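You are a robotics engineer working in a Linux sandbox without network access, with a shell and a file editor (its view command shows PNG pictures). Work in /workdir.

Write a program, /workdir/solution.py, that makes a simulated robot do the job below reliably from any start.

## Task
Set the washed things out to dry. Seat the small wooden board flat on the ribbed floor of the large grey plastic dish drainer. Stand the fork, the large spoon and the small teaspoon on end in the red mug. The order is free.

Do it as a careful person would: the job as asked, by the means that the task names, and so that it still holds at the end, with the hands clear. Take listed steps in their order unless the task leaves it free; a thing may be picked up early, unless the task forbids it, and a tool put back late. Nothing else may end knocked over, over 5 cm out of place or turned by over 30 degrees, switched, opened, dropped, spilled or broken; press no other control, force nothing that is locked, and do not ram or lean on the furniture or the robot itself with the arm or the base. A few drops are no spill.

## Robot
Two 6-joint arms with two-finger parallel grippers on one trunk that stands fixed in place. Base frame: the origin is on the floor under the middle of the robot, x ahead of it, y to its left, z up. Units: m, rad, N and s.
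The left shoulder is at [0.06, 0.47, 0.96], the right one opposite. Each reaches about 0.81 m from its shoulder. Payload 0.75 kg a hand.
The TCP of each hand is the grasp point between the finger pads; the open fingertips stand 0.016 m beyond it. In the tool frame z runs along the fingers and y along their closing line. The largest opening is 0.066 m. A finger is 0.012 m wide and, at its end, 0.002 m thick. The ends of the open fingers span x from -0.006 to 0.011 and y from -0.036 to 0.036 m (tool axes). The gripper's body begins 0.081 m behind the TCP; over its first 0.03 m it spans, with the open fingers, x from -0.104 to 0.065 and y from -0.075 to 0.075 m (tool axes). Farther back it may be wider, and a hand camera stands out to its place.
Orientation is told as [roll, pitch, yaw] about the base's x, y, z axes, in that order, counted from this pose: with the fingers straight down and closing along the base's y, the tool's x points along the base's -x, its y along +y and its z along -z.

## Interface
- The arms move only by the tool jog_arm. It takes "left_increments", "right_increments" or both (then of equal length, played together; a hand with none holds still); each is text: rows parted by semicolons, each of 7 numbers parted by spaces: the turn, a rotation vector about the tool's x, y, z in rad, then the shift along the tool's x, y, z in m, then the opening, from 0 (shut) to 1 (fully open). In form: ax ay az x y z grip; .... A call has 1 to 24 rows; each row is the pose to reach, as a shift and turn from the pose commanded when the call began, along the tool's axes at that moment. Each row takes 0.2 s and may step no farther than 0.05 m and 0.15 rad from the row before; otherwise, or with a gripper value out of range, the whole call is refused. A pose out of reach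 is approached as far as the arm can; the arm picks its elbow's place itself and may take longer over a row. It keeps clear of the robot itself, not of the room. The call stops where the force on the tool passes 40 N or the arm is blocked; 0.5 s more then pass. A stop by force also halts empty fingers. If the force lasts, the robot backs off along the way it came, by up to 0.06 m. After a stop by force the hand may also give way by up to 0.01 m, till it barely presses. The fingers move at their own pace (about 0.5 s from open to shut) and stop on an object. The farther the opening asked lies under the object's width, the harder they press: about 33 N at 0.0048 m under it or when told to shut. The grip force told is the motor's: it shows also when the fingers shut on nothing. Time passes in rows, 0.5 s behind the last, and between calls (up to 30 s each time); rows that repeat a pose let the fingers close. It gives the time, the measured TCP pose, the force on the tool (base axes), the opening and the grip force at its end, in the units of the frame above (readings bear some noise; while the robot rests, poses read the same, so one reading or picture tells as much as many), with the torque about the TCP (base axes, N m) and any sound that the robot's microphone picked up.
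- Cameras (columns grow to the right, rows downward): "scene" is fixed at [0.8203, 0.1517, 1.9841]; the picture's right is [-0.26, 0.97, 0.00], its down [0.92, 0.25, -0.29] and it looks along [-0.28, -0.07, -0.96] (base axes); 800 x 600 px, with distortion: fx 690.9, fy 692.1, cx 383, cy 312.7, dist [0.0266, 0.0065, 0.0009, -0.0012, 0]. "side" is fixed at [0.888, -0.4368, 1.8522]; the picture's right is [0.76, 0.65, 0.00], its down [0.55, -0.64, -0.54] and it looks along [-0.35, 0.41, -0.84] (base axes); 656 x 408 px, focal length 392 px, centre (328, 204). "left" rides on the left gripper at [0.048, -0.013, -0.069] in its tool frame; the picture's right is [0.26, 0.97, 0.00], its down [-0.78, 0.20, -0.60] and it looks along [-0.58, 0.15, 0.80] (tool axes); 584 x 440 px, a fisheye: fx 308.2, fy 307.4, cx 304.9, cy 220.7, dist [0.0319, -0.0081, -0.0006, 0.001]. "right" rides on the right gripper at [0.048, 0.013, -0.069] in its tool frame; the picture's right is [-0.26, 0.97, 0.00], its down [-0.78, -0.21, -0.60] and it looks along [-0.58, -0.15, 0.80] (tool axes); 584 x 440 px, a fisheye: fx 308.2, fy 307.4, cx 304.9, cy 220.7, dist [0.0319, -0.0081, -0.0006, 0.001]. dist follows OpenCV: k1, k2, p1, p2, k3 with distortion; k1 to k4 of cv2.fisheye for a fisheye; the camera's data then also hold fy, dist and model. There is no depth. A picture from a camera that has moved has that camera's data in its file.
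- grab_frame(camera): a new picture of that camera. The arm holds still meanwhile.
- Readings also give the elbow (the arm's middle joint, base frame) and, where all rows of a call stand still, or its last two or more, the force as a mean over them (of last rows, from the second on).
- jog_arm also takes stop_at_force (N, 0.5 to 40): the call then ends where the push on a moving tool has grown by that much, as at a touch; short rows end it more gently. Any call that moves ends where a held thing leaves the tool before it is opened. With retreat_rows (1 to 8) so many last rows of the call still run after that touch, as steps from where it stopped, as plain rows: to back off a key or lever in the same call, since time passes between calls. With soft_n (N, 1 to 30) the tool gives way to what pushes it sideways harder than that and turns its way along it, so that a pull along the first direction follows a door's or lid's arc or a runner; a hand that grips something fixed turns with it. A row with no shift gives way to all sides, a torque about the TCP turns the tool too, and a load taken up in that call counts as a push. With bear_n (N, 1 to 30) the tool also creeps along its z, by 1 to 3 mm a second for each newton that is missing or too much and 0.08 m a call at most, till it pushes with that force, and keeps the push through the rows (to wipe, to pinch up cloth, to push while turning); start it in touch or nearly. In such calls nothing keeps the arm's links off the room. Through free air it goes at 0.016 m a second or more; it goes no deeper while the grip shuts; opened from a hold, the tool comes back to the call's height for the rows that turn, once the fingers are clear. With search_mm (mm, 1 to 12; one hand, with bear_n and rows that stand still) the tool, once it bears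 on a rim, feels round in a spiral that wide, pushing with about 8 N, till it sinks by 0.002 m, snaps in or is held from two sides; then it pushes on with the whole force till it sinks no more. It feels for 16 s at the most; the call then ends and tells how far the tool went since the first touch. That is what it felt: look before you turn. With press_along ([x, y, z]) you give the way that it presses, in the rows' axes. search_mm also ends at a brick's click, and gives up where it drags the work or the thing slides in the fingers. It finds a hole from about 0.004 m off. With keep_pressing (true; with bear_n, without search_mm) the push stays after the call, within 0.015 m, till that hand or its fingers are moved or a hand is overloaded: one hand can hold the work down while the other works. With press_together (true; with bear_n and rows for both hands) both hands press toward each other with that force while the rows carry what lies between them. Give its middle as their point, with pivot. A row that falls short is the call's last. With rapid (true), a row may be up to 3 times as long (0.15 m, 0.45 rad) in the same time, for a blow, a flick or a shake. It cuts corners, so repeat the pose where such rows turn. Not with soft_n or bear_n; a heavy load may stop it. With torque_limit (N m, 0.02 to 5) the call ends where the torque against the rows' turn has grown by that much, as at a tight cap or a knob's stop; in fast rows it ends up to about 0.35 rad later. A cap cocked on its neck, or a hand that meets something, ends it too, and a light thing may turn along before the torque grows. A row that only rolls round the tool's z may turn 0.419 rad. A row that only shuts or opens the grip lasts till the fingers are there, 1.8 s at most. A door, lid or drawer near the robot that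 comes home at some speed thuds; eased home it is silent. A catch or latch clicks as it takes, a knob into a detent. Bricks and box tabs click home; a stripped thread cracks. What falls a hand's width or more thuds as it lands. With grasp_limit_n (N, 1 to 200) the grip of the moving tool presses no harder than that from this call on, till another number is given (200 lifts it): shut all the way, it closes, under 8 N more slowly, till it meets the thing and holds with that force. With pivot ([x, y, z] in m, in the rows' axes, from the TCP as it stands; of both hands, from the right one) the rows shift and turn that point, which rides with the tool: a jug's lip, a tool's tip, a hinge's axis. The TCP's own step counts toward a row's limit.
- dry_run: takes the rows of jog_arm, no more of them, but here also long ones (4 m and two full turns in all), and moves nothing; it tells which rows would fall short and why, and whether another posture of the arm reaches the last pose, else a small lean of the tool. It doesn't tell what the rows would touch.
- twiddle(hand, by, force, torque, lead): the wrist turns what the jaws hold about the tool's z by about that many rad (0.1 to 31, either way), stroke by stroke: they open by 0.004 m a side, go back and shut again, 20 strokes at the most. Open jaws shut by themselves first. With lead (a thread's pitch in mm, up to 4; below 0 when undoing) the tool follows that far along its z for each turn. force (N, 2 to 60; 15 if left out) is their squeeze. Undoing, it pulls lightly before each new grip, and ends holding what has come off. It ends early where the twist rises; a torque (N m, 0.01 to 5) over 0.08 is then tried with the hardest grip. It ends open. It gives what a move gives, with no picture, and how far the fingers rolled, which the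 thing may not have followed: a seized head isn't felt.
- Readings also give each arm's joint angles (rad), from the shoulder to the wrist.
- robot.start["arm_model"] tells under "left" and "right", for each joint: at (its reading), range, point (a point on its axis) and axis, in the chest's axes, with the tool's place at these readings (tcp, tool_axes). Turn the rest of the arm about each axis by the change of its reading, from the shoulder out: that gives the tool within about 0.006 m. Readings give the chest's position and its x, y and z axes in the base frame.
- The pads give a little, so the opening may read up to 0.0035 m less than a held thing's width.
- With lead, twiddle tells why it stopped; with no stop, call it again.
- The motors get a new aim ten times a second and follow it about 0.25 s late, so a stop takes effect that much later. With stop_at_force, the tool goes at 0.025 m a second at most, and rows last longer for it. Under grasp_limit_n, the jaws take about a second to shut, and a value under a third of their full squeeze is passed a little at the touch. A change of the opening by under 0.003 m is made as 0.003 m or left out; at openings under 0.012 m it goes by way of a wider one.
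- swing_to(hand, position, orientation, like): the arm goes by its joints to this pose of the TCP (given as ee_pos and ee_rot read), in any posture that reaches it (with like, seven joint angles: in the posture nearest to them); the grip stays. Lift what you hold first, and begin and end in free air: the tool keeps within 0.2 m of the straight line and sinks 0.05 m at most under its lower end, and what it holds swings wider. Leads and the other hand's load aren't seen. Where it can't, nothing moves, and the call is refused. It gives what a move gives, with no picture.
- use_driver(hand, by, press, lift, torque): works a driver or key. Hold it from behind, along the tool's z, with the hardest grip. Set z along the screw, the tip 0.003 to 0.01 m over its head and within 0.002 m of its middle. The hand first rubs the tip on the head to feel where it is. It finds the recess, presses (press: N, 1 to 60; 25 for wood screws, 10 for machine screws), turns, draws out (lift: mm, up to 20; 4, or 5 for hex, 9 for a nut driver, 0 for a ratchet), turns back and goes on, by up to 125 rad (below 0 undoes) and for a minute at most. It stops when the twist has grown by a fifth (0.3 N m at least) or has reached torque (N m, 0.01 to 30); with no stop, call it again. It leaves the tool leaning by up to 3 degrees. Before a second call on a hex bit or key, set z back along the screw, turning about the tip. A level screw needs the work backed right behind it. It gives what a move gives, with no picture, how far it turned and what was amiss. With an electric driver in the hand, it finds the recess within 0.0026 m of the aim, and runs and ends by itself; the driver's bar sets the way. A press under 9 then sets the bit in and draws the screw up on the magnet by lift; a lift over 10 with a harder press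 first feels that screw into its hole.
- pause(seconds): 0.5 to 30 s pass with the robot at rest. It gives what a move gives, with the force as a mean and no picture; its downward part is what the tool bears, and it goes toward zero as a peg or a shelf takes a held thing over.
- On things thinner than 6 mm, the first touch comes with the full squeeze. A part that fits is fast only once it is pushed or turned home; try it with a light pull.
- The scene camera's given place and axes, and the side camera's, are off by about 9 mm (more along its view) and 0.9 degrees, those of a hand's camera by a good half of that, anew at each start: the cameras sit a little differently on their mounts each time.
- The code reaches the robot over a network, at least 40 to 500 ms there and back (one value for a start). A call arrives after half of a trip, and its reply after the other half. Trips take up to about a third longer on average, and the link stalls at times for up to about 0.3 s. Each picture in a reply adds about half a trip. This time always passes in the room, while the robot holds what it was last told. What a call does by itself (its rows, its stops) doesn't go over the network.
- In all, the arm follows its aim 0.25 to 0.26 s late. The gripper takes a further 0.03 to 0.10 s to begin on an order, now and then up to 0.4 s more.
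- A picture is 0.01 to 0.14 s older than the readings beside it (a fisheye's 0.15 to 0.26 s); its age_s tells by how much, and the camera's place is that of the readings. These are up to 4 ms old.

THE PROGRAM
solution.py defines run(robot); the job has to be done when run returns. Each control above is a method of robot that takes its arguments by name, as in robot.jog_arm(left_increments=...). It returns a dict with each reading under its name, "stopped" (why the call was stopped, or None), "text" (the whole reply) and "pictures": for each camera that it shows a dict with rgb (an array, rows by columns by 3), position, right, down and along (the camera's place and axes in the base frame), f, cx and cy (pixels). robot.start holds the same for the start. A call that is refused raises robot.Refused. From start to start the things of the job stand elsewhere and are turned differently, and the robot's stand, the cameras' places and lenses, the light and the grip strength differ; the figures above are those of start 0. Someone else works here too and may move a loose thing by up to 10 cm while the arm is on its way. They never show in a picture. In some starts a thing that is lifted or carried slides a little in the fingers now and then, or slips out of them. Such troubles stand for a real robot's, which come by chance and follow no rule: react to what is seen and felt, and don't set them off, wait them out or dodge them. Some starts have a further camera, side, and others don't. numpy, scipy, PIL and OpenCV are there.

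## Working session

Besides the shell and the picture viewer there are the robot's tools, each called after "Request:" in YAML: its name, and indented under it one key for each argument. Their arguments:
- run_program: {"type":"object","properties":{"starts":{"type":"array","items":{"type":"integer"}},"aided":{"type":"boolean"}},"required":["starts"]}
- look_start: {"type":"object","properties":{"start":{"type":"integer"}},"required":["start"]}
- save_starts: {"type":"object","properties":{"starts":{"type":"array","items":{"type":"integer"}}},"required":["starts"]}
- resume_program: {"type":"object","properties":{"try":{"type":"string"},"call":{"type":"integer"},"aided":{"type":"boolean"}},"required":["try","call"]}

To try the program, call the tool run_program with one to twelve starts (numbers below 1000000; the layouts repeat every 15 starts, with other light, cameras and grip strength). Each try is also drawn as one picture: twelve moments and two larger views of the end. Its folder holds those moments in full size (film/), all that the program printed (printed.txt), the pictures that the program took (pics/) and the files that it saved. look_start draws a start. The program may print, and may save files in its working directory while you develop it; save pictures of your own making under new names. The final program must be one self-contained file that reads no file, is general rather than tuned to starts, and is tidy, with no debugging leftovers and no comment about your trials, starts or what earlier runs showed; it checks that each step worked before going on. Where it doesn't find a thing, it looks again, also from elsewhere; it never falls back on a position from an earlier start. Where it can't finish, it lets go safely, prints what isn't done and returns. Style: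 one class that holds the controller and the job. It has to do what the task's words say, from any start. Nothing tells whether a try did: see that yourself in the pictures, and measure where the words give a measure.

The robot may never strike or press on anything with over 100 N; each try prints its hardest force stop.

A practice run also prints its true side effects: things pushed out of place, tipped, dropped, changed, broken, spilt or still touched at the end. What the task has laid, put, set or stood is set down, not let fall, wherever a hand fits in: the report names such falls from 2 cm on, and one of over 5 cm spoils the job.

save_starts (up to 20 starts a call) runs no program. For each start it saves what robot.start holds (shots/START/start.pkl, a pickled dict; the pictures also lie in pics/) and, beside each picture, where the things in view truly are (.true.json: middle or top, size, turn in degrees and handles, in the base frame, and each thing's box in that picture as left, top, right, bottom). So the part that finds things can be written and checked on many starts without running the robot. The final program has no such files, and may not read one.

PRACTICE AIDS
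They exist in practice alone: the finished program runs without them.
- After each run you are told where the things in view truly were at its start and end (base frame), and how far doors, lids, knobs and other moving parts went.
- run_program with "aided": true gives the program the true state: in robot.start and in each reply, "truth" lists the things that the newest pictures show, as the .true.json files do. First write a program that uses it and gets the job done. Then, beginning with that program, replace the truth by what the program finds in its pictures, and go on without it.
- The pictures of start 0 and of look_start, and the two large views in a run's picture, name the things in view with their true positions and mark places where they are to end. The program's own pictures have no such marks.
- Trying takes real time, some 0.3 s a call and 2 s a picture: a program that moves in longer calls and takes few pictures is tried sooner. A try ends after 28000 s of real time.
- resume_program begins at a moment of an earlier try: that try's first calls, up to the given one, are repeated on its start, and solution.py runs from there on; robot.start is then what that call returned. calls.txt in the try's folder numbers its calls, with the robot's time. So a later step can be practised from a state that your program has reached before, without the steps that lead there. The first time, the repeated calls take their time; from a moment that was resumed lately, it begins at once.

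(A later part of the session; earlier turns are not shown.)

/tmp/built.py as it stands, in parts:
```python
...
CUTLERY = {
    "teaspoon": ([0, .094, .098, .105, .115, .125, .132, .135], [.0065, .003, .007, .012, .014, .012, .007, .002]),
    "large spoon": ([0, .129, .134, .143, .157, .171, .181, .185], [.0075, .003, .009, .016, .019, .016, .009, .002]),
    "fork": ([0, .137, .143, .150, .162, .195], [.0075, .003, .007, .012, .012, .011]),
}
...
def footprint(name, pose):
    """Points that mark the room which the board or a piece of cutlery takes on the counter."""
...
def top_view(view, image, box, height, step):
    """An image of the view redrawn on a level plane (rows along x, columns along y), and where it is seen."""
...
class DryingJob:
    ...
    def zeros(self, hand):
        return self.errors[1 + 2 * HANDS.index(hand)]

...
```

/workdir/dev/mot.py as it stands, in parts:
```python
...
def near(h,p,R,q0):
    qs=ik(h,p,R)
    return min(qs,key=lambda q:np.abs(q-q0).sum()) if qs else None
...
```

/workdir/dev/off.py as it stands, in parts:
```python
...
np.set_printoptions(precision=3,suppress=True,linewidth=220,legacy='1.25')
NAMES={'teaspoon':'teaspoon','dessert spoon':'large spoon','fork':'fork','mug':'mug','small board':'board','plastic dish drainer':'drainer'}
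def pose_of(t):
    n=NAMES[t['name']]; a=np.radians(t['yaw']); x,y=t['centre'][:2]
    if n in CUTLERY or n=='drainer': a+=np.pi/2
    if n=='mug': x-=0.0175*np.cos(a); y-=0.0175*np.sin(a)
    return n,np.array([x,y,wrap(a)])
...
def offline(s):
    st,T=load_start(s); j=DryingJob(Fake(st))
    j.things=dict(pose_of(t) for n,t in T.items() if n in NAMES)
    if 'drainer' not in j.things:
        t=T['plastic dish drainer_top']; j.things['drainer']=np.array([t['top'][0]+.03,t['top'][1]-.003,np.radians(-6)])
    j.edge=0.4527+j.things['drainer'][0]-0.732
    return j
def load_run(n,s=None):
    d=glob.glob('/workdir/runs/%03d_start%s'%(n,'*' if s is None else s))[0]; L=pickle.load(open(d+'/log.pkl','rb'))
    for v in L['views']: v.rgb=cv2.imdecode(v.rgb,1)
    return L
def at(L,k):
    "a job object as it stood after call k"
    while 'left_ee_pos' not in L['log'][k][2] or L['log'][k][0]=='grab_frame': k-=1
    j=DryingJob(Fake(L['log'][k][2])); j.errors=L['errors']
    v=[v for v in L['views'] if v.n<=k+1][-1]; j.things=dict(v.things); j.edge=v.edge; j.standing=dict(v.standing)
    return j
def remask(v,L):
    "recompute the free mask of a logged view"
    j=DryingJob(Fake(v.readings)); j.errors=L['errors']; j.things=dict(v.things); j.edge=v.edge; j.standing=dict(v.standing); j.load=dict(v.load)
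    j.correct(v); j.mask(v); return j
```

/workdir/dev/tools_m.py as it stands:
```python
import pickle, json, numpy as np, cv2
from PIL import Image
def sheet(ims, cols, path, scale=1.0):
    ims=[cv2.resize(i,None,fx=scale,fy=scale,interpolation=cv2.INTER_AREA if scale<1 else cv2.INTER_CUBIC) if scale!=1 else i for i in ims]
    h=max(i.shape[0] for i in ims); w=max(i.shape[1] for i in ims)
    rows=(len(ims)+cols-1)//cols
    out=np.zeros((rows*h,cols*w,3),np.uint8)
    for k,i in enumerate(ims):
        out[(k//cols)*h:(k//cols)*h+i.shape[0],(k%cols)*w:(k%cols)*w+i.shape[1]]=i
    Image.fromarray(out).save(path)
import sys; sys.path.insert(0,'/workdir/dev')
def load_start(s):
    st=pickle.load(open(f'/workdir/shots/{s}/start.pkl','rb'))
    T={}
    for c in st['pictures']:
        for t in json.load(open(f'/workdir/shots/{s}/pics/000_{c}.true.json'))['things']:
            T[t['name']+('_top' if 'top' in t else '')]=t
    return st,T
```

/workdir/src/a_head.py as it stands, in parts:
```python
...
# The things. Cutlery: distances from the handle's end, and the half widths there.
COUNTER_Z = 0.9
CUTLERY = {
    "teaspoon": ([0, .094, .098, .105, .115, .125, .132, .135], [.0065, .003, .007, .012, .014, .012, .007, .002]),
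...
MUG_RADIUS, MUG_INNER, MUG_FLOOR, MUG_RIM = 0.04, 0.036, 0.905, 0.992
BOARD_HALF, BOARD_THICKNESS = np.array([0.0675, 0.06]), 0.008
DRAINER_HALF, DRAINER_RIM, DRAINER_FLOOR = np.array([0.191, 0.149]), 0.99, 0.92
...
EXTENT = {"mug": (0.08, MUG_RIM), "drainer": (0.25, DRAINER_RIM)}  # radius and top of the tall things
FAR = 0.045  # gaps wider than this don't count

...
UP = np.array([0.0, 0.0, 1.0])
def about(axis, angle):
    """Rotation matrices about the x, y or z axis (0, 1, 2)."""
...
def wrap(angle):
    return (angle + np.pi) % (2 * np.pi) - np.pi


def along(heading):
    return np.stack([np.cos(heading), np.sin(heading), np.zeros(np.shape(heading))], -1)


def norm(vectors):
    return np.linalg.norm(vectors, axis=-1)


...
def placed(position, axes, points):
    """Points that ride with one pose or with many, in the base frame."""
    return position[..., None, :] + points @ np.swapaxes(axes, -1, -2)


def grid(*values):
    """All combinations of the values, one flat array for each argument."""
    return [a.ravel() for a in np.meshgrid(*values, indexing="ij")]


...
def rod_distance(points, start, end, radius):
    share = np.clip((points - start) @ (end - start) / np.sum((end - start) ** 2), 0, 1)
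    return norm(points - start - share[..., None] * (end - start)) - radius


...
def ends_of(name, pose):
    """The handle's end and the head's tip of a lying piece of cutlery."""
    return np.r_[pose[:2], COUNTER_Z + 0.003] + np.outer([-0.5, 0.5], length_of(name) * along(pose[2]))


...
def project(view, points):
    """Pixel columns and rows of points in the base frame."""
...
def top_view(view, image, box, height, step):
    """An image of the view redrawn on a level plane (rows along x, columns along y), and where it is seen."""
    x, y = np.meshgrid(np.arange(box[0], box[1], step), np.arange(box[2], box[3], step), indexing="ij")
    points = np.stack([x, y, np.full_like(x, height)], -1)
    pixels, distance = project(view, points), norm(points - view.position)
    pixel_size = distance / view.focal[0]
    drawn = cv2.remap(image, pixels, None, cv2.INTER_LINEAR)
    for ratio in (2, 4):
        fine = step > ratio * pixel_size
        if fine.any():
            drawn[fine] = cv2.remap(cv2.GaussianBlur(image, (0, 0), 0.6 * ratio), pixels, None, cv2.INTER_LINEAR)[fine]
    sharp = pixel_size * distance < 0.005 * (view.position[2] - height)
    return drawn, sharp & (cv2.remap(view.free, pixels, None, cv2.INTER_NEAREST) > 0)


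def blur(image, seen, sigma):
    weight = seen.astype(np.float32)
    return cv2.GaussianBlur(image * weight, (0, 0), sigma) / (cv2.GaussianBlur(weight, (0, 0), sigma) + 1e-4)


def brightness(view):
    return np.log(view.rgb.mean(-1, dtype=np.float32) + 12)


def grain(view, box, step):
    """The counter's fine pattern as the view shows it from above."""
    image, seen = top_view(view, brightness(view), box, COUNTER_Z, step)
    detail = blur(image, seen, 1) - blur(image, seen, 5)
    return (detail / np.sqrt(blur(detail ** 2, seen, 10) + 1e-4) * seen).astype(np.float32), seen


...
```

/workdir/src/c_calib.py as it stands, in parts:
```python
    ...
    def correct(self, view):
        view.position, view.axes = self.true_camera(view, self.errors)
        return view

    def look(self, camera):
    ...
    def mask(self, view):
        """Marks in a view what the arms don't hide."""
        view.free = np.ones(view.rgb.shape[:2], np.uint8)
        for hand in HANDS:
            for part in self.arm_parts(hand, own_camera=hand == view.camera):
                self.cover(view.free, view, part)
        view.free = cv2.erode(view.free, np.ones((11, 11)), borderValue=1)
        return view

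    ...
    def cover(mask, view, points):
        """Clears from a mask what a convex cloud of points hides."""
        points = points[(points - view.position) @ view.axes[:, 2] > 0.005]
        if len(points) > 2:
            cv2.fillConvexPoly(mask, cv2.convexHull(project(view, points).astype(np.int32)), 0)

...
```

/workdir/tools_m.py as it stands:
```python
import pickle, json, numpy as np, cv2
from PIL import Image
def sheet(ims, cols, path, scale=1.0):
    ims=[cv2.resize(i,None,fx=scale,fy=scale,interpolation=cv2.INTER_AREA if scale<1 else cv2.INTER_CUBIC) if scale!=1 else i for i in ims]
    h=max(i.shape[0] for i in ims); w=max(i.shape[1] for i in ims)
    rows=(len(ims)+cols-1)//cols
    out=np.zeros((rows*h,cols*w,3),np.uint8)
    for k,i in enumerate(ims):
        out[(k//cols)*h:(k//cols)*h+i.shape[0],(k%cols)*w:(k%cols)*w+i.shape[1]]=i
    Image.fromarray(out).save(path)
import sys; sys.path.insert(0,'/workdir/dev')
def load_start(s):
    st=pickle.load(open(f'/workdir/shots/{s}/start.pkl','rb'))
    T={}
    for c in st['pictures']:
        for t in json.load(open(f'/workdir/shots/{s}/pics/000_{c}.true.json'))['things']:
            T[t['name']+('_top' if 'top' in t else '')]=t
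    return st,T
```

View /tmp/a.png

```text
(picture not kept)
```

```bash
cd /workdir; cat > t_.py <<'E'
import tools_m
from off import *
ims=[]
for s in (16,17,18,20,29):
    L=load_run(21,s); v=[v for v in L['views'] if v.tag.startswith('survey')][0]; j=remask(v,L)
    print(s,'scene',L['errors'][0,:3]*1000,L['errors'][0,3:]*57.3,v.focal,v.dist)
    for h in (1,3): print('   z',L['errors'][h]*57.3,' m',L['errors'][h+1,:3]*1000,L['errors'][h+1,3:]*57.3)
    if s not in (17,29): continue
    for told in (0,1):
      if told: v.position,v.axes=v.told
      box=(.42,.98,-.6,.55)
      im,seen=top_view(v,v.rgb,box,.905,.0012); im=im.copy()
      for n in list(CUTLERY)+['board']:
        P=footprint(n,pose_of(v.truth[n])[1])
        for p in P: cv2.circle(im,(int((p[1]-box[2])/.0012),int((p[0]-box[0])/.0012)),1,(0,255,0),-1)
      ims.append(im)
sheet(ims,2,'/tmp/a.png',1)
E
python t_.py
```

```text
16 scene [7.843 0.914 1.181] [ 0.062 -0.178  0.417] [828.2 829.6] [ 0.027  0.006  0.001 -0.001  0.   ]
   z [ 0.541  0.63  -1.047 -0.389 -0.058  2.63 ]  m [-3.203 -1.174 -4.305] [ 0.453 -0.228  0.074]
   z [-0.164  0.723 -1.044  2.181  2.419  0.01 ]  m [10.792  0.146 -9.97 ] [ 0.074  0.081 -0.013]
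17 scene [  5.675 -14.94   19.763] [ 0.54   0.395 -0.245] [709.3 710.5] [ 0.027  0.006  0.001 -0.001  0.   ]
   z [-0.262  0.556 -0.724 -2.108  2.193  3.01 ]  m [-1.214 -2.638  0.62 ] [-0.708  0.238  0.104]
   z [ 0.326  0.872 -1.223 -2.626 -0.051  2.565]  m [-1.577  3.939 -4.66 ] [0.082 0.073 0.057]
18 scene [-10.217   6.925  -5.151] [-0.937  0.173 -0.792] [666.8 667.9] [ 0.027  0.006  0.001 -0.001  0.   ]
   z [-1.776  0.187 -0.652  3.97   2.023 -0.09 ]  m [ 1.48  -2.795  2.165] [-0.738  0.024  0.065]
   z [ 0.841  0.621 -0.799 -2.115  1.402  2.628]  m [-9.179  3.16   5.174] [-0.494 -0.211  0.038]
20 scene [-11.846  -6.34  -10.856] [ 0.079 -0.584  0.169] [579.6 580.6] [ 0.027  0.006  0.001 -0.001  0.   ]
   z [ 0.734 -0.169  0.426 -0.914  1.493 -0.916]  m [1.453 3.874 5.01 ] [-0.434 -0.018 -0.047]
   z [-0.585 -1.752  2.125  1.389  0.908 -2.38 ]  m [ 7.595  1.564 -3.   ] [-0.425 -0.228 -0.028]
29 scene [13.568  4.995  5.397] [ 0.702  0.138 -1.813] [697.4 698.7] [ 0.027  0.006  0.001 -0.001  0.   ]
   z [-2.286 -0.171 -0.226  3.371  2.37  -0.341]  m [ 6.535  1.843 -4.182] [ 0.315 -0.041  0.021]
   z [-0.844  0.286 -0.405  0.147 -2.258 -3.465]  m [2.454 0.294 0.145] [-0.106  0.294 -0.092]
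```

View /tmp/a.png

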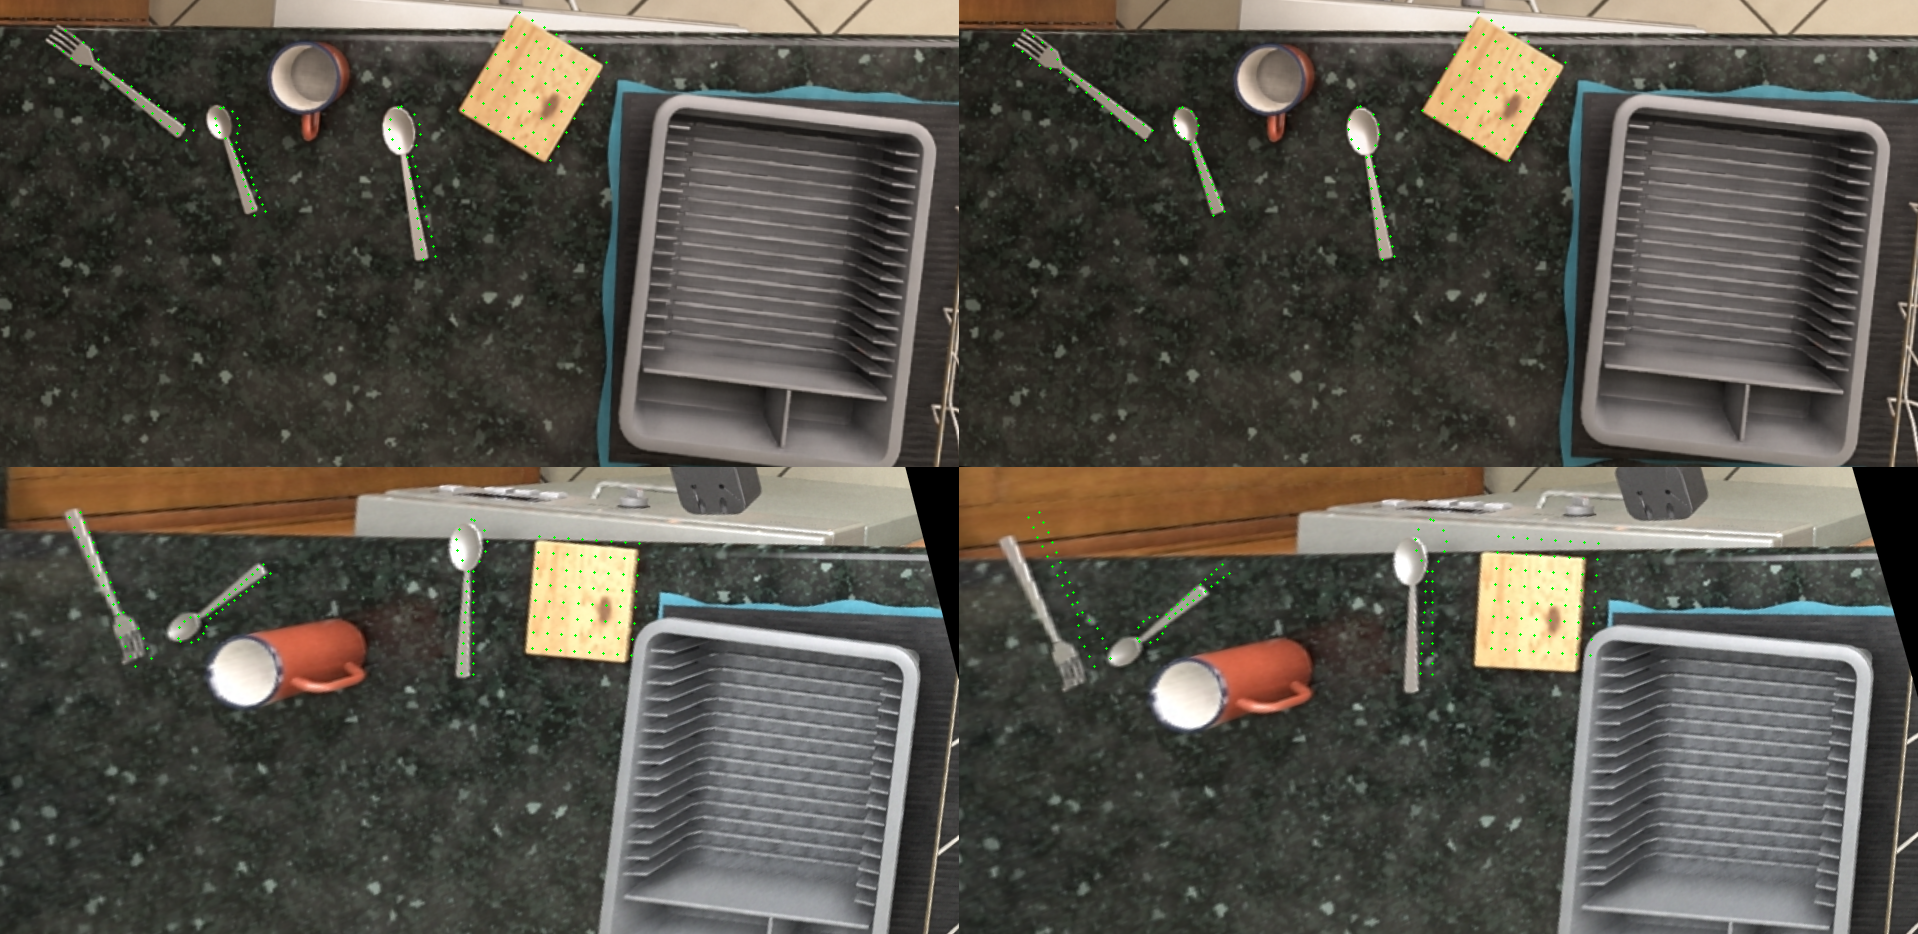

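```bash
cd /workdir
python - <<'E'
s=open('/workdir/src/a_head.py').read()
s=s.replace('''def grain(view, box, step):''','''def warmth(view):
    red, _, blue = np.moveaxis(np.log(view.rgb + np.float32(24)), -1, 0)
    return 2 * (red - blue)


def redness(view):
    """Which pixels have the mug's red, unlike the yellow and brown of wood."""
    red, green, blue = np.moveaxis(np.log(cv2.blur(view.rgb, (3, 3)) + np.float32(12)), -1, 0)
    return (np.minimum(red - green - 0.15, red + blue - 2 * green) > 0.15).astype(np.float32)


def sample(image, pixels):
    return cv2.remap(image, pixels.astype(np.float32), None, cv2.INTER_LINEAR)


def slopes(view, image, box, height, step):
    """The way that an image falls off on a level plane, at most 1 long, and as a third channel where it is seen."""
    drawn, seen = top_view(view, image, box, height, step)
    falling = -np.dstack(np.gradient(blur(drawn, seen, 1)))
    seen = cv2.erode(seen.astype(np.float32), np.ones((3, 3)))[..., None]
    return np.dstack([seen * falling / np.hypot(norm(falling), 0.08)[..., None], seen])


def contour(corners, spacing):
    """Points along a polygon that runs anticlockwise, and the outward normals there."""
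    corners = np.c_[corners, np.zeros(len(corners))]
    sides = np.roll(corners, -1, 0) - corners
    counts = np.maximum(np.round(norm(sides) / spacing), 1).astype(int)
    points = [corner + np.outer((np.arange(count) + 0.5) / count, side) for corner, side, count in zip(corners, sides, counts)]
    return np.concatenate(points), np.repeat(np.cross(sides, UP) / norm(sides)[:, None], counts, 0)


def rounded_box(half, radius):
    angles = (np.arange(16) + 0.5) * np.pi / 8
    return (np.sign(along(angles)) * np.r_[half - radius, 0] + radius * along(angles))[:, :2]


def outline_of(name):
    """What a thing is known by: its outline, in parts, the heights of it, and the image in which it stands out."""
    if name in CUTLERY:
        stations, widths = np.array(CUTLERY[name])
        flank = np.c_[stations - stations[-1] / 2, -widths]
        points, normals = contour(np.r_[flank, flank[::-1] * [1, -1]], 0.003)
        head = points[:, 0] > flank[1, 0]
        return Record(points=points, normals=normals, parts=2 * head + (points[:, 1] > 0), image=brightness, step=0.003,
                      low=np.where(head, 0.006, 0.002), high=np.where(head, 0.006, 0.004), sweep=2 * np.pi)
    if name == "board":
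        points, normals = contour(BOARD_HALF * [[1, -1], [1, 1], [-1, 1], [-1, -1]], 0.004)
        return Record(points=points, normals=normals, parts=np.round(normals @ [1, 2, 0]), image=warmth, step=0.004,
                      low=0.0, high=BOARD_THICKNESS, sweep=np.pi)
    if name == "mug":
        points, normals = contour(MUG_INNER * along(np.arange(48) * np.pi / 24)[:, :2], 0.004)
        return Record(points=points, normals=normals, parts=np.zeros(len(points)), image=brightness, step=0.003,
                      low=MUG_RIM - COUNTER_Z, high=MUG_RIM - COUNTER_Z, sweep=0.0)
    (outer, outward), (inner, inward) = (contour(rounded_box(DRAINER_HALF - band, 0.03 - band), 0.01) for band in (0, 0.014))
    return Record(points=np.r_[outer, inner], normals=np.r_[outward, -inward], image=brightness, step=0.005,
                  parts=np.arange(len(outer) + len(inner)) < len(outer), low=DRAINER_RIM - COUNTER_Z,
                  high=DRAINER_RIM - COUNTER_Z, sweep=2.0)


def around(pose, reach):
    return pose[0] - reach, pose[0] + reach, pose[1] - reach, pose[1] + reach


def search(outline, view, box, headings, level):
    """The poses in a box, on a coarse grid, at which an outline has most support in a view."""
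    step, half = outline.step, int(norm(outline.points).max() / outline.step) + 1
    field = slopes(view, outline.image(view), np.add(box, half * step * np.array([-1, 1, -1, 1])), level + np.mean(outline.high), step)
    scores = []
    for heading in headings:
        template, cells = np.zeros((2 * half + 1, 2 * half + 1, 3), np.float32), outline.points @ about(2, heading).T / step
        np.add.at(template, tuple(np.round(cells[:, :2] + half).astype(int).T), outline.normals @ about(2, heading).T - DOUBT * UP)
        scores.append(cv2.matchTemplate(field, template, cv2.TM_CCORR))
    best, heading = np.max(scores, 0), headings[np.argmax(scores, 0)]
    peaks = np.argwhere((best == cv2.dilate(best, np.ones((9, 9)))) & (best > max(0.6 * best.max(), 3)))
    peaks = peaks[np.argsort(-best[tuple(peaks.T)])[:6]]
    return np.c_[peaks * step + [box[0], box[2]], heading[tuple(peaks.T)]]


def refine(outline, view, pose, level):
    """Fits an outline to a view from a pose close by, and tells how much of it is seen and how well it is borne out."""
    step, radius, height = 0.4 * outline.step, norm(outline.points).max(), level + np.mean(outline.high)
    box = around(pose, radius + 0.02)
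    field = slopes(view, outline.image(view), box, height, step)

    def support(poses):
        axes = about(2, poses[:, 2])
        rays = placed(poses * [1, 1, 0], axes, outline.points) - view.position * [1, 1, 0]
        normals = outline.normals @ np.swapaxes(axes, 1, 2)
        heights = level + np.where(np.sum(normals * rays, -1) < 0, outline.low, outline.high)
        flat = view.position + rays * ((view.position[2] - height) / (view.position[2] - heights))[..., None]
        found = sample(field, (flat[..., 1::-1] - [box[2], box[0]]) / step)
        return np.sum(found * normals, -1), found[..., 2]

    moves = np.c_[tuple(grid(*[np.arange(-3, 4)] * 2, np.arange(-3, 4) / radius if outline.sweep else [0]))]
    for scale in (1.2, 1.2, 0.5, 0.2):
        poses = pose + scale * step * moves
        evidence, seen = support(poses)
        k = np.argmax(np.sum(evidence - DOUBT * seen, -1) - 0.01 * scale * norm(moves[:, :2]))
        pose = poses[k]
    parts = [evidence[k, part].sum() / seen[k, part].sum() for part in outline.parts == np.unique(outline.parts)[:, None]
             if seen[k, part].sum() > 6]
    return Record(pose=pose, share=seen[k].mean(), quality=(min(parts) + evidence[k].sum() / seen[k].sum()) / 2 if parts else 0.0)


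def grain(view, box, step):''')
s=s.replace('''FAR = 0.045''','''DOUBT = 0.3  # what a point of an outline counts against a pose, where it is seen and has no support
FAR = 0.045''')
open('/workdir/src/a_head.py','w').write(s)
E
cat > src/d_see.py <<'E'

    # ---- Seeing -------------------------------------------------------------------------------------------

    def find_edge(self, scene):
        """The x of the counter's front edge: the line on which the views agree that the dark top ends."""
        box, step = (0.3, 0.65, -0.25, 0.2), 0.0015
        places, votes = np.arange(box[0], box[1], step), 0
        for view in [scene] + [match[0] for match in self.matches]:
            field = slopes(self.correct(view), brightness(view), box, COUNTER_Z, step)
            steepness = np.arctan2(view.position[2] - COUNTER_Z, view.position[0] - places)
            seen_at = places + np.where(steepness < np.pi / 2, EDGE_RADIUS * (1 - np.tan(steepness / 2)), EDGE_DEPTH / np.tan(steepness))
            votes = votes + np.interp(seen_at, places, field[..., 0].mean(1))
        return places[np.argmax(votes)]

    def unhidden(self, view, name, level):
        """A view without what the tall things hide of a flat one, and without what lies beyond the counter's edge."""
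        view = Record(**{**vars(view), "free": view.free.copy(), "front": self.edge + 0.004 if level == COUNTER_Z else 0.0})
        if "mug" in self.things:
            self.cover(view.free, view, self.mug_body(self.things["mug"], MUG_RADIUS + 0.003))
        if "drainer" in self.things and level == COUNTER_Z:
            pose, rim = self.things["drainer"], np.insert(rounded_box(DRAINER_HALF, 0.03), 2, DRAINER_RIM, 1)
            self.cover(view.free, view, placed(pose * [1, 1, 0], about(2, pose[2]), np.r_[rim, rim * [0.9, 0.85, COUNTER_Z / DRAINER_RIM]]))
        return view

    @staticmethod
    def mug_body(pose, radius):
        ring = pose * [1, 1, 0] + radius * along(np.arange(24) * np.pi / 12)
        return np.r_[ring + COUNTER_Z * UP, ring + MUG_RIM * UP]

    def is_red(self, view, pose):
        red, seen = top_view(view, redness(view), around(pose, 0.09), (COUNTER_Z + MUG_RIM) / 2, 0.002)
        return np.sum(red * seen) * 0.002 ** 2

    def handle_heading(self, view, pose):
        """Where the mug's handle points: the heading at which it would show red, or be hidden by the mug."""
        headings, beside = np.arange(36) * np.pi / 18, view.free.astype(np.float32)
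        self.cover(beside, view, self.mug_body(pose, MUG_RADIUS + 0.003))
        pixels = project(view, placed(pose * [1, 1, 0], about(2, headings), MUG_HANDLE))
        return headings[np.argmax(sample(beside * (redness(view) - 0.3), pixels).sum(-1))]

    def sightings(self, name, view, near=None, level=COUNTER_Z):
        outline = outline_of(name)
        if name not in EXTENT:
            view = self.unhidden(view, name, level)
        spacing = 1.3 * outline.step / norm(outline.points).max()
        if near is None:
            box, headings = (self.edge, 0.95, -0.7, 0.55), np.arange(-outline.sweep / 2, outline.sweep / 2 + 1e-6, spacing)
        else:
            box, headings = around(near, 0.03), near[2] + spacing * np.arange(-4, 5) * (outline.sweep > 0)
        return [refine(outline, view, pose, level) for pose in search(outline, view, box, np.unique(headings), level)]
E
python - <<'E'
s=open('/workdir/src/a_head.py').read()
s=s.replace('''BOARD_HALF, BOARD_THICKNESS =''','''MUG_HANDLE = np.insert([[.05, .974], [.06, .972], [.068, .962], [.07, .95], [.066, .938], [.056, .928]], 1, 0, axis=1)
BOARD_HALF, BOARD_THICKNESS =''',1)
s=s.replace('''COUNTER_Z = 0.9
''','''COUNTER_Z, EDGE_RADIUS, EDGE_DEPTH = 0.9, 0.012, 0.025
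''')
s=s.replace('''    return drawn, sharp & (cv2.remap(view.free, pixels, None, cv2.INTER_NEAREST) > 0)''','''    return drawn, sharp & (x > view.front) & (cv2.remap(view.free, pixels, None, cv2.INTER_NEAREST) > 0)''')
open('/workdir/src/a_head.py','w').write(s)
s=open('/workdir/src/c_calib.py').read()
s=s.replace('''        view.free = np.ones(view.rgb.shape[:2], np.uint8)
''','''        view.free, view.front = np.ones(view.rgb.shape[:2], np.uint8), 0.0
''')
open('/workdir/src/c_calib.py','w').write(s)
E
cat > t_.py <<'E'
import tools_m
from off import *
for s in range(15):
    j=offline(s); T=dict(j.things); j.things={}; v=j.look('scene'); t=time.time()
    e=j.find_edge(v); o=['%d e%+.0f'%(s,(e-j.edge)*1000)]; j.edge=e
    for n in ('drainer','mug','board',*CUTLERY):
        S=sorted(j.sightings(n,v),key=lambda r:-r.quality*(r.share>.5))
        b=S[0]; j.things[n]=b.pose; d=b.pose-T[n]
        if n=='mug': d[2]=j.handle_heading(v,b.pose)-T[n][2]
        d[2]=wrap(2*d[2])/2 if n=='board' else wrap(d[2])
        r=[x.quality for x in S[1:] if x.share>.5 and norm(x.pose[:2]-b.pose[:2])>.02]
        o.append('%s %.2f/%.2f %.1f (%.0f %.0f %.0f)'%(n[:3],b.quality,max(r+[0]),b.share,d[0]*1000,d[1]*1000,d[2]*57.3)+(' r%.0f'%(j.is_red(v,b.pose)*1e4) if n=='mug' else ''))
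    print(' '.join(o),'%.1fs'%(time.time()-t))
E
python t_.py
```

```text
0 e+0 dra 0.41/0.00 0.8 (-6 -14 -0) mug 0.73/0.00 1.0 (-2 -19 -1) r26 boa 0.87/0.00 0.8 (-1 -16 1) tea 0.93/0.88 0.8 (-4 -23 -0) lar 0.82/0.52 1.0 (-3 -18 1) for 0.93/0.61 0.8 (-3 -25 -1) 5.5s
1 e+9 dra 0.34/0.00 1.0 (-1 21 0) mug 0.85/0.00 1.0 (5 10 -3) r99 boa 0.43/0.00 0.9 (9 10 -0) tea 0.62/0.52 1.0 (-12 -105 169) lar 0.87/0.65 0.8 (3 13 1) for 0.68/0.46 0.9 (3 17 2) 5.5s
2 e-7 dra 0.55/0.00 1.0 (-15 1 -0) mug 0.83/0.00 1.0 (-10 3 0) r25 boa 0.69/0.00 0.9 (-6 0 -1) tea 0.91/0.69 1.0 (-12 4 0) lar 0.92/0.57 1.0 (-10 2 -1) for 0.81/0.57 1.0 (-12 6 -1) 5.7s
3 e+2 dra 0.35/0.00 1.0 (-6 6 0) mug 0.46/0.43 1.0 (420 612 -115) r0 boa 0.81/0.00 1.0 (1 12 0) tea 0.94/0.64 1.0 (1 9 0) lar 0.86/0.54 0.9 (-1 11 0) for 0.79/0.60 1.0 (2 6 1) 5.8s
4 e+6 dra 0.34/0.00 1.0 (-2 0 -1) mug 0.82/0.00 1.0 (3 8 2) r7 boa 0.83/0.00 1.0 (4 8 0) tea 0.92/0.77 1.0 (1 9 -1) lar 0.54/0.45 1.0 (1 9 -1) for 0.95/0.62 0.9 (1 10 -1) 5.8s
5 e+15 dra 0.35/0.00 1.0 (6 -2 -1) mug 0.74/0.44 1.0 (11 1 -2) r32 boa 0.85/0.00 1.0 (11 0 -1) tea 0.95/0.71 0.9 (9 0 -1) lar 0.60/0.48 1.0 (10 0 -0) for 0.84/0.54 1.0 (9 -0 -1) 5.7s
6 e+20 dra 0.29/0.00 1.0 (11 19 1) mug 0.87/0.00 1.0 (17 9 6) r47 boa 0.61/0.00 1.0 (21 11 0) tea 0.85/0.79 1.0 (17 11 -1) lar 0.87/0.77 0.8 (16 11 -0) for 0.87/0.79 1.0 (17 13 -1) 5.5s
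7 e-10 dra 0.68/0.00 0.6 (-14 -15 -2) mug 0.87/0.00 1.0 (-18 -8 -1) r36 boa 0.86/0.00 1.0 (-13 -10 -1) tea 0.92/0.89 0.9 (-19 -12 -1) lar 0.92/0.78 0.8 (-17 -8 -1) for 0.95/0.79 0.7 (-23 -11 -2) 5.7s
8 e+30 dra 0.41/0.30 0.8 (22 -12 -1) mug 0.70/0.00 1.0 (24 -10 -3) r25 boa 0.89/0.00 1.0 (27 -9 -1) tea 0.94/0.72 1.0 (23 -12 -1) lar 0.73/0.49 0.8 (21 -10 0) for 0.81/0.64 0.7 (21 -12 -1) 5.6s
9 e+21 dra 0.35/0.00 1.0 (9 3 -0) mug 0.89/0.00 1.0 (16 9 4) r2 boa 0.89/0.39 0.7 (17 8 0) tea 0.70/0.65 1.0 (19 -189 27) lar 0.58/0.45 0.8 (15 9 1) for 0.87/0.62 1.0 (19 12 0) 5.8s
10 e+3 dra 0.32/0.00 1.0 (-4 -5 0) mug 0.43/0.42 1.0 (328 595 -84) r0 boa 0.82/0.00 0.9 (1 -3 0) tea 0.95/0.92 1.0 (2 -5 -0) lar 0.74/0.40 0.8 (-14 -387 -145) for 0.97/0.50 0.8 (3 -6 0) 5.9s
11 e-6 dra 0.32/0.00 0.9 (-15 1 1) mug 0.56/0.38 1.0 (-5 3 2) r22 boa 0.59/0.00 0.9 (-5 5 -0) tea 0.92/0.67 0.9 (-7 3 -0) lar 0.89/0.53 1.0 (-7 4 -0) for 0.83/0.55 0.9 (-5 2 -1) 5.9s
12 e+14 dra 0.54/0.00 1.0 (1 5 0) mug 0.90/0.00 1.0 (8 5 -1) r73 boa 0.75/0.00 1.0 (8 3 -0) tea 0.88/0.70 0.7 (7 6 -1) lar 0.88/0.65 0.8 (7 4 -0) for 0.70/0.53 0.9 (8 9 -3) 5.9s
13 e+3 dra 0.34/0.00 1.0 (-9 -4 0) mug 0.90/0.00 1.0 (-1 1 1) r36 boa 0.60/0.41 0.7 (-1 -2 1) tea 0.92/0.63 1.0 (0 2 0) lar 0.92/0.55 1.0 (-2 2 1) for 0.80/0.51 1.0 (-1 3 -0) 5.6s
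14 e-2 dra 0.58/0.43 1.0 (-8 -18 -1) mug 0.77/0.00 1.0 (-6 -9 -0) r20 boa 0.87/0.00 0.8 (-4 -12 -2) tea 0.94/0.70 1.0 (-10 -9 -0) lar 0.74/0.53 0.8 (-5 -11 0) for 0.86/0.71 0.8 (-9 -8 0) 5.4s
```

```bash
cd /workdir; cat > t_.py <<'E'
import tools_m
from off import *
ims=[]
for s,n in [(3,'mug'),(10,'mug'),(11,'mug'),(9,'mug'),(4,'mug'),(1,'mug'),(4,'large spoon'),(9,'large spoon'),(10,'large spoon'),(9,'teaspoon'),(1,'board'),(13,'board')]:
    j=offline(s); v=j.look('scene'); p=j.things[n]
    im,seen=top_view(v,v.rgb,around(p,.12),.992 if n=='mug' else .905,.0008); im=im.copy(); im[~seen]//=2
    cv2.putText(im,'%d'%s,(5,15),0,.5,(255,255,0)); ims.append(im)
sheet(ims,6,'/tmp/a.png',1)
E
python t_.py
```

```text
(no output)
```

View /tmp/a.png

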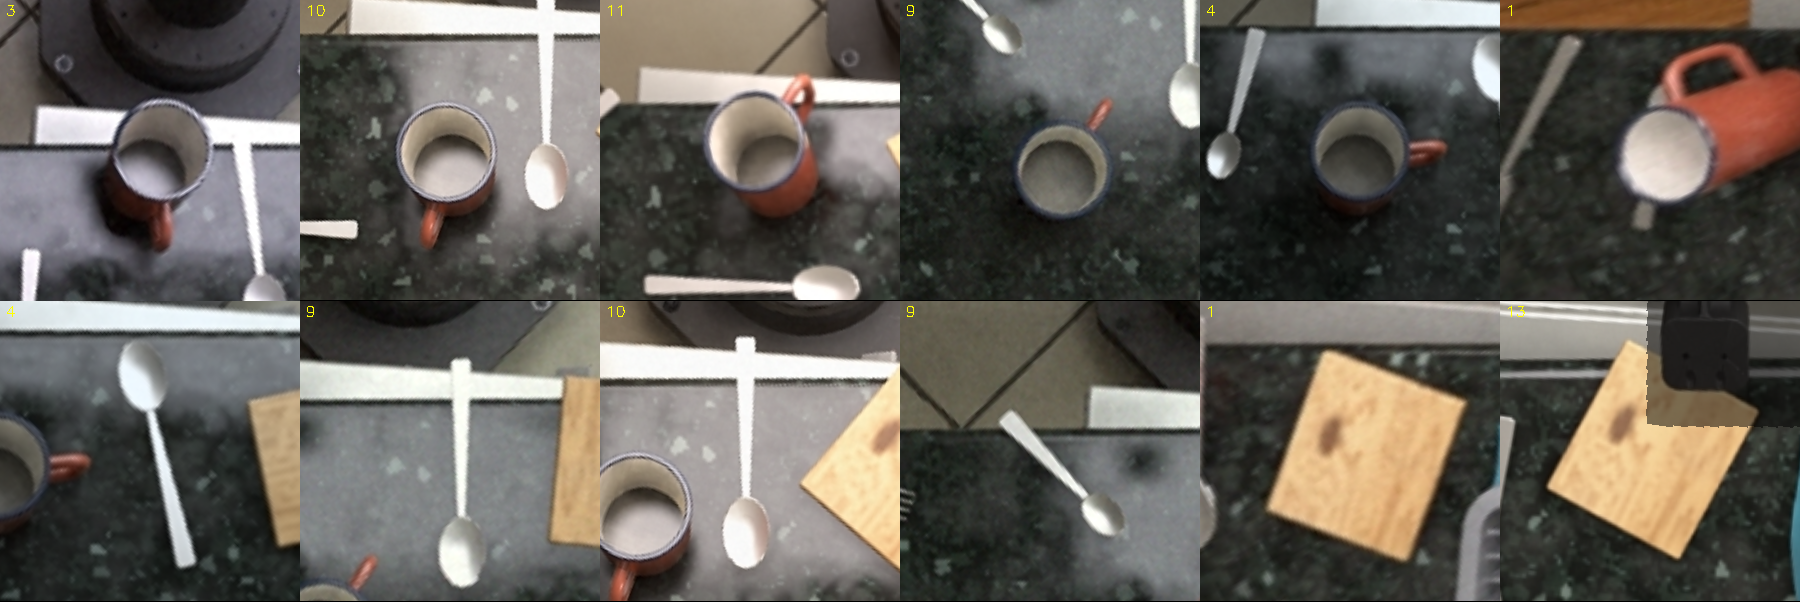

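```bash
cd /workdir; python - <<'E'
s=open('/workdir/src/a_head.py').read()
s=s.replace('''    return np.dstack([seen * falling / np.hypot(norm(falling), 0.08)[..., None], seen])''','''    steepest = cv2.dilate(norm(falling), np.ones((3, 3)))[..., None]
    return np.dstack([seen * falling / np.hypot(steepest, 0.05), seen])''')
s=s.replace('''        points, normals = contour(MUG_INNER * along(np.arange(48) * np.pi / 24)[:, :2], 0.004)
        return Record(points=points, normals=normals, parts=np.zeros(len(points)), image=brightness, step=0.003,
''','''        ring = along(np.arange(48) * np.pi / 24)
        return Record(points=np.r_[(MUG_INNER - 0.001) * ring, (MUG_RADIUS + 0.001) * ring], normals=np.r_[ring, -ring],
                      parts=np.arange(96) // 48, image=warmth, step=0.002,
''')
s=s.replace('''    return Record(pose=pose, share=seen[k].mean(), quality''','''    return Record(pose=pose, share=seen[k].mean(), support=np.sum(evidence[k] - DOUBT * seen[k]), parts=parts, quality''')
open('/workdir/src/a_head.py','w').write(s)
E
cat > t_.py <<'E'
import tools_m
from off import *
for s in range(15):
    j=offline(s); T=dict(j.things); j.things={}; v=j.look('scene'); t=time.time()
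    e=j.find_edge(v); o=['%d'%s]; j.edge=e
    for n in ('drainer','mug','board'):
        S=sorted(j.sightings(n,v),key=lambda r:-r.support)
        b=S[0]; j.things[n]=b.pose; d=b.pose-T[n]
        r=[x.quality for x in S[1:] if x.share>.5 and norm(x.pose[:2]-b.pose[:2])>.02]
        o.append('%s %s/%.2f (%.0f %.0f)'%(n[:3],np.round(b.parts,2),max(r+[0]),d[0]*1000,d[1]*1000))
    for n in CUTLERY:
        S=j.sightings(n,v); o.append(n[:1].upper()+':')
        for m in list(CUTLERY)+[None]:
            w=lambda x:[m for m in CUTLERY if rod_distance(np.r_[x.pose[:2],.903],*ends_of(m,T[m]),0)<.035]
            c=[x for x in S if (m in w(x) if m else not w(x))]
            b=max(c,key=lambda x:x.support) if c else None
            o.append(('%.0f,%.2f'%(b.support,b.quality) if b else '-')+'*'*(m==n))
    print(' '.join(o))
E
python t_.py
```

```text
0 dra [0.62 0.31]/0.00 (-7 -13) mug [0.63 0.75]/0.00 (-3 -20) boa [0.89 0.92 0.83]/0.00 (-1 -16) T: 38,0.71* 36,0.47 42,0.74 30,0.35 L: - 63,0.63* 56,0.63 - F: - 48,0.47 59,0.56* 40,0.31
1 dra [0.5  0.15]/0.00 (-1 21) mug [0.36 0.58]/0.00 (5 10) boa [0.82 0.14 0.9  0.05]/0.00 (12 4) T: -* - 40,0.57 22,0.43 L: - 53,0.69* 49,0.40 28,0.41 F: - - 54,0.55* 29,0.34
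2 dra [0.47 0.51]/0.00 (-15 2) mug [0.74 0.81]/0.00 (-10 2) boa [0.41 0.48 0.86 0.88]/0.00 (-6 2) T: 41,0.66* 36,0.51 41,0.60 31,0.35 L: - 67,0.68* 45,0.43 34,0.37 F: - 37,0.37 59,0.55* 51,0.42
3 dra [0.6  0.23]/0.00 (-7 7) mug [0.54 0.31]/0.00 (-1 10) boa [0.86 0.9  0.55 0.81]/0.00 (1 10) T: 49,0.78* 37,0.49 45,0.64 35,0.45 L: - 64,0.75* 51,0.44 42,0.43 F: - 46,0.52 71,0.70* 53,0.49
4 dra [0.6  0.24]/0.00 (-2 0) mug [0.79 0.67]/0.00 (0 7) boa [0.83 0.65 0.9  0.88]/0.00 (5 7) T: 51,0.77* 44,0.58 46,0.70 34,0.48 L: - 60,0.41* 46,0.38 41,0.36 F: - 49,0.48 64,0.74* 54,0.51
5 dra [0.65 0.21]/0.40 (5 -2) mug [0.78 0.79]/0.00 (9 -0) boa [0.88 0.86 0.88 0.86]/0.00 (11 0) T: 48,0.81* 38,0.50 45,0.63 31,0.42 L: 31,0.60 62,0.52* 39,0.31 29,0.34 F: - 48,0.48 70,0.67* 45,0.43
6 dra [0.52 0.16]/0.00 (11 20) mug [0.65 0.73]/0.00 (17 8) boa [0.66 0.37 0.88 0.9 ]/0.00 (21 8) T: 42,0.64* 31,0.53 42,0.62 14,0.38 L: - 49,0.60* 54,0.57 33,0.63 F: - 35,0.50 69,0.72* -
7 dra [0.75 0.65]/0.00 (-14 -16) mug [0.72 0.83]/0.00 (-18 -9) boa [0.81 0.75 0.83 0.91]/0.00 (-13 -10) T: 44,0.79* 36,0.47 41,0.82 - L: - 55,0.68* 55,0.79 - F: - 38,0.48 60,0.89* -
8 dra [0.7  0.25]/0.00 (21 -13) mug [0.71 0.8 ]/0.00 (22 -11) boa [0.91 0.9  0.9  0.87]/0.00 (27 -9) T: 46,0.70* 27,0.52 43,0.64 29,0.39 L: 23,0.30 47,0.62* 27,0.27 37,0.26 F: 33,0.59 34,0.46 49,0.67* 42,0.39
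9 dra [0.68 0.21]/0.00 (9 4) mug [0.78 0.75]/0.00 (15 10) boa [0.92 0.91 0.91]/0.00 (17 8) T: -* 30,0.53 45,0.64 34,0.50 L: - 51,0.53* 43,0.38 39,0.37 F: - - 71,0.75* 53,0.52
10 dra [0.65 0.13]/0.00 (-4 -5) mug [0.58 0.59]/0.00 (1 -4) boa [0.69 0.83 0.91 0.85]/0.00 (2 -3) T: 50,0.76* 28,0.49 45,0.84 30,0.41 L: 22,0.25 42,0.36* 51,0.52 40,0.35 F: - 35,0.49 61,0.85* 50,0.48
11 dra [0.61 0.21]/0.00 (-16 2) mug [0.68 0.7 ]/0.00 (-7 2) boa [0.85 0.36 0.85 0.62]/0.00 (-5 5) T: 44,0.74* 38,0.52 40,0.58 32,0.41 L: - 68,0.71* 50,0.46 41,0.37 F: - 41,0.43 66,0.70* 49,0.38
12 dra [0.56 0.39]/0.00 (1 6) mug [0.58 0.73]/0.00 (8 4) boa [0.6  0.85 0.36 0.54]/0.00 (6 1) T: -* - 41,0.63 22,0.50 L: - 51,0.65* 50,0.47 29,0.54 F: - - 56,0.47* 36,0.64
13 dra [0.4  0.28]/0.00 (-9 -4) mug [0.72 0.89]/0.00 (0 0) boa [0.94 0.96]/0.61 (66 197) T: 42,0.71* 32,0.51 39,0.55 32,0.39 L: - 67,0.68* 51,0.46 41,0.35 F: - 40,0.42 64,0.61* 51,0.43
14 dra [0.73 0.43]/0.00 (-9 -19) mug [0.77 0.82]/0.00 (-8 -10) boa [0.93 0.92 0.9 ]/0.00 (-6 -12) T: 51,0.76* 41,0.66 44,0.63 31,0.38 L: - 61,0.71* 33,0.38 34,0.37 F: - 54,0.40 54,0.70* 55,0.52
```

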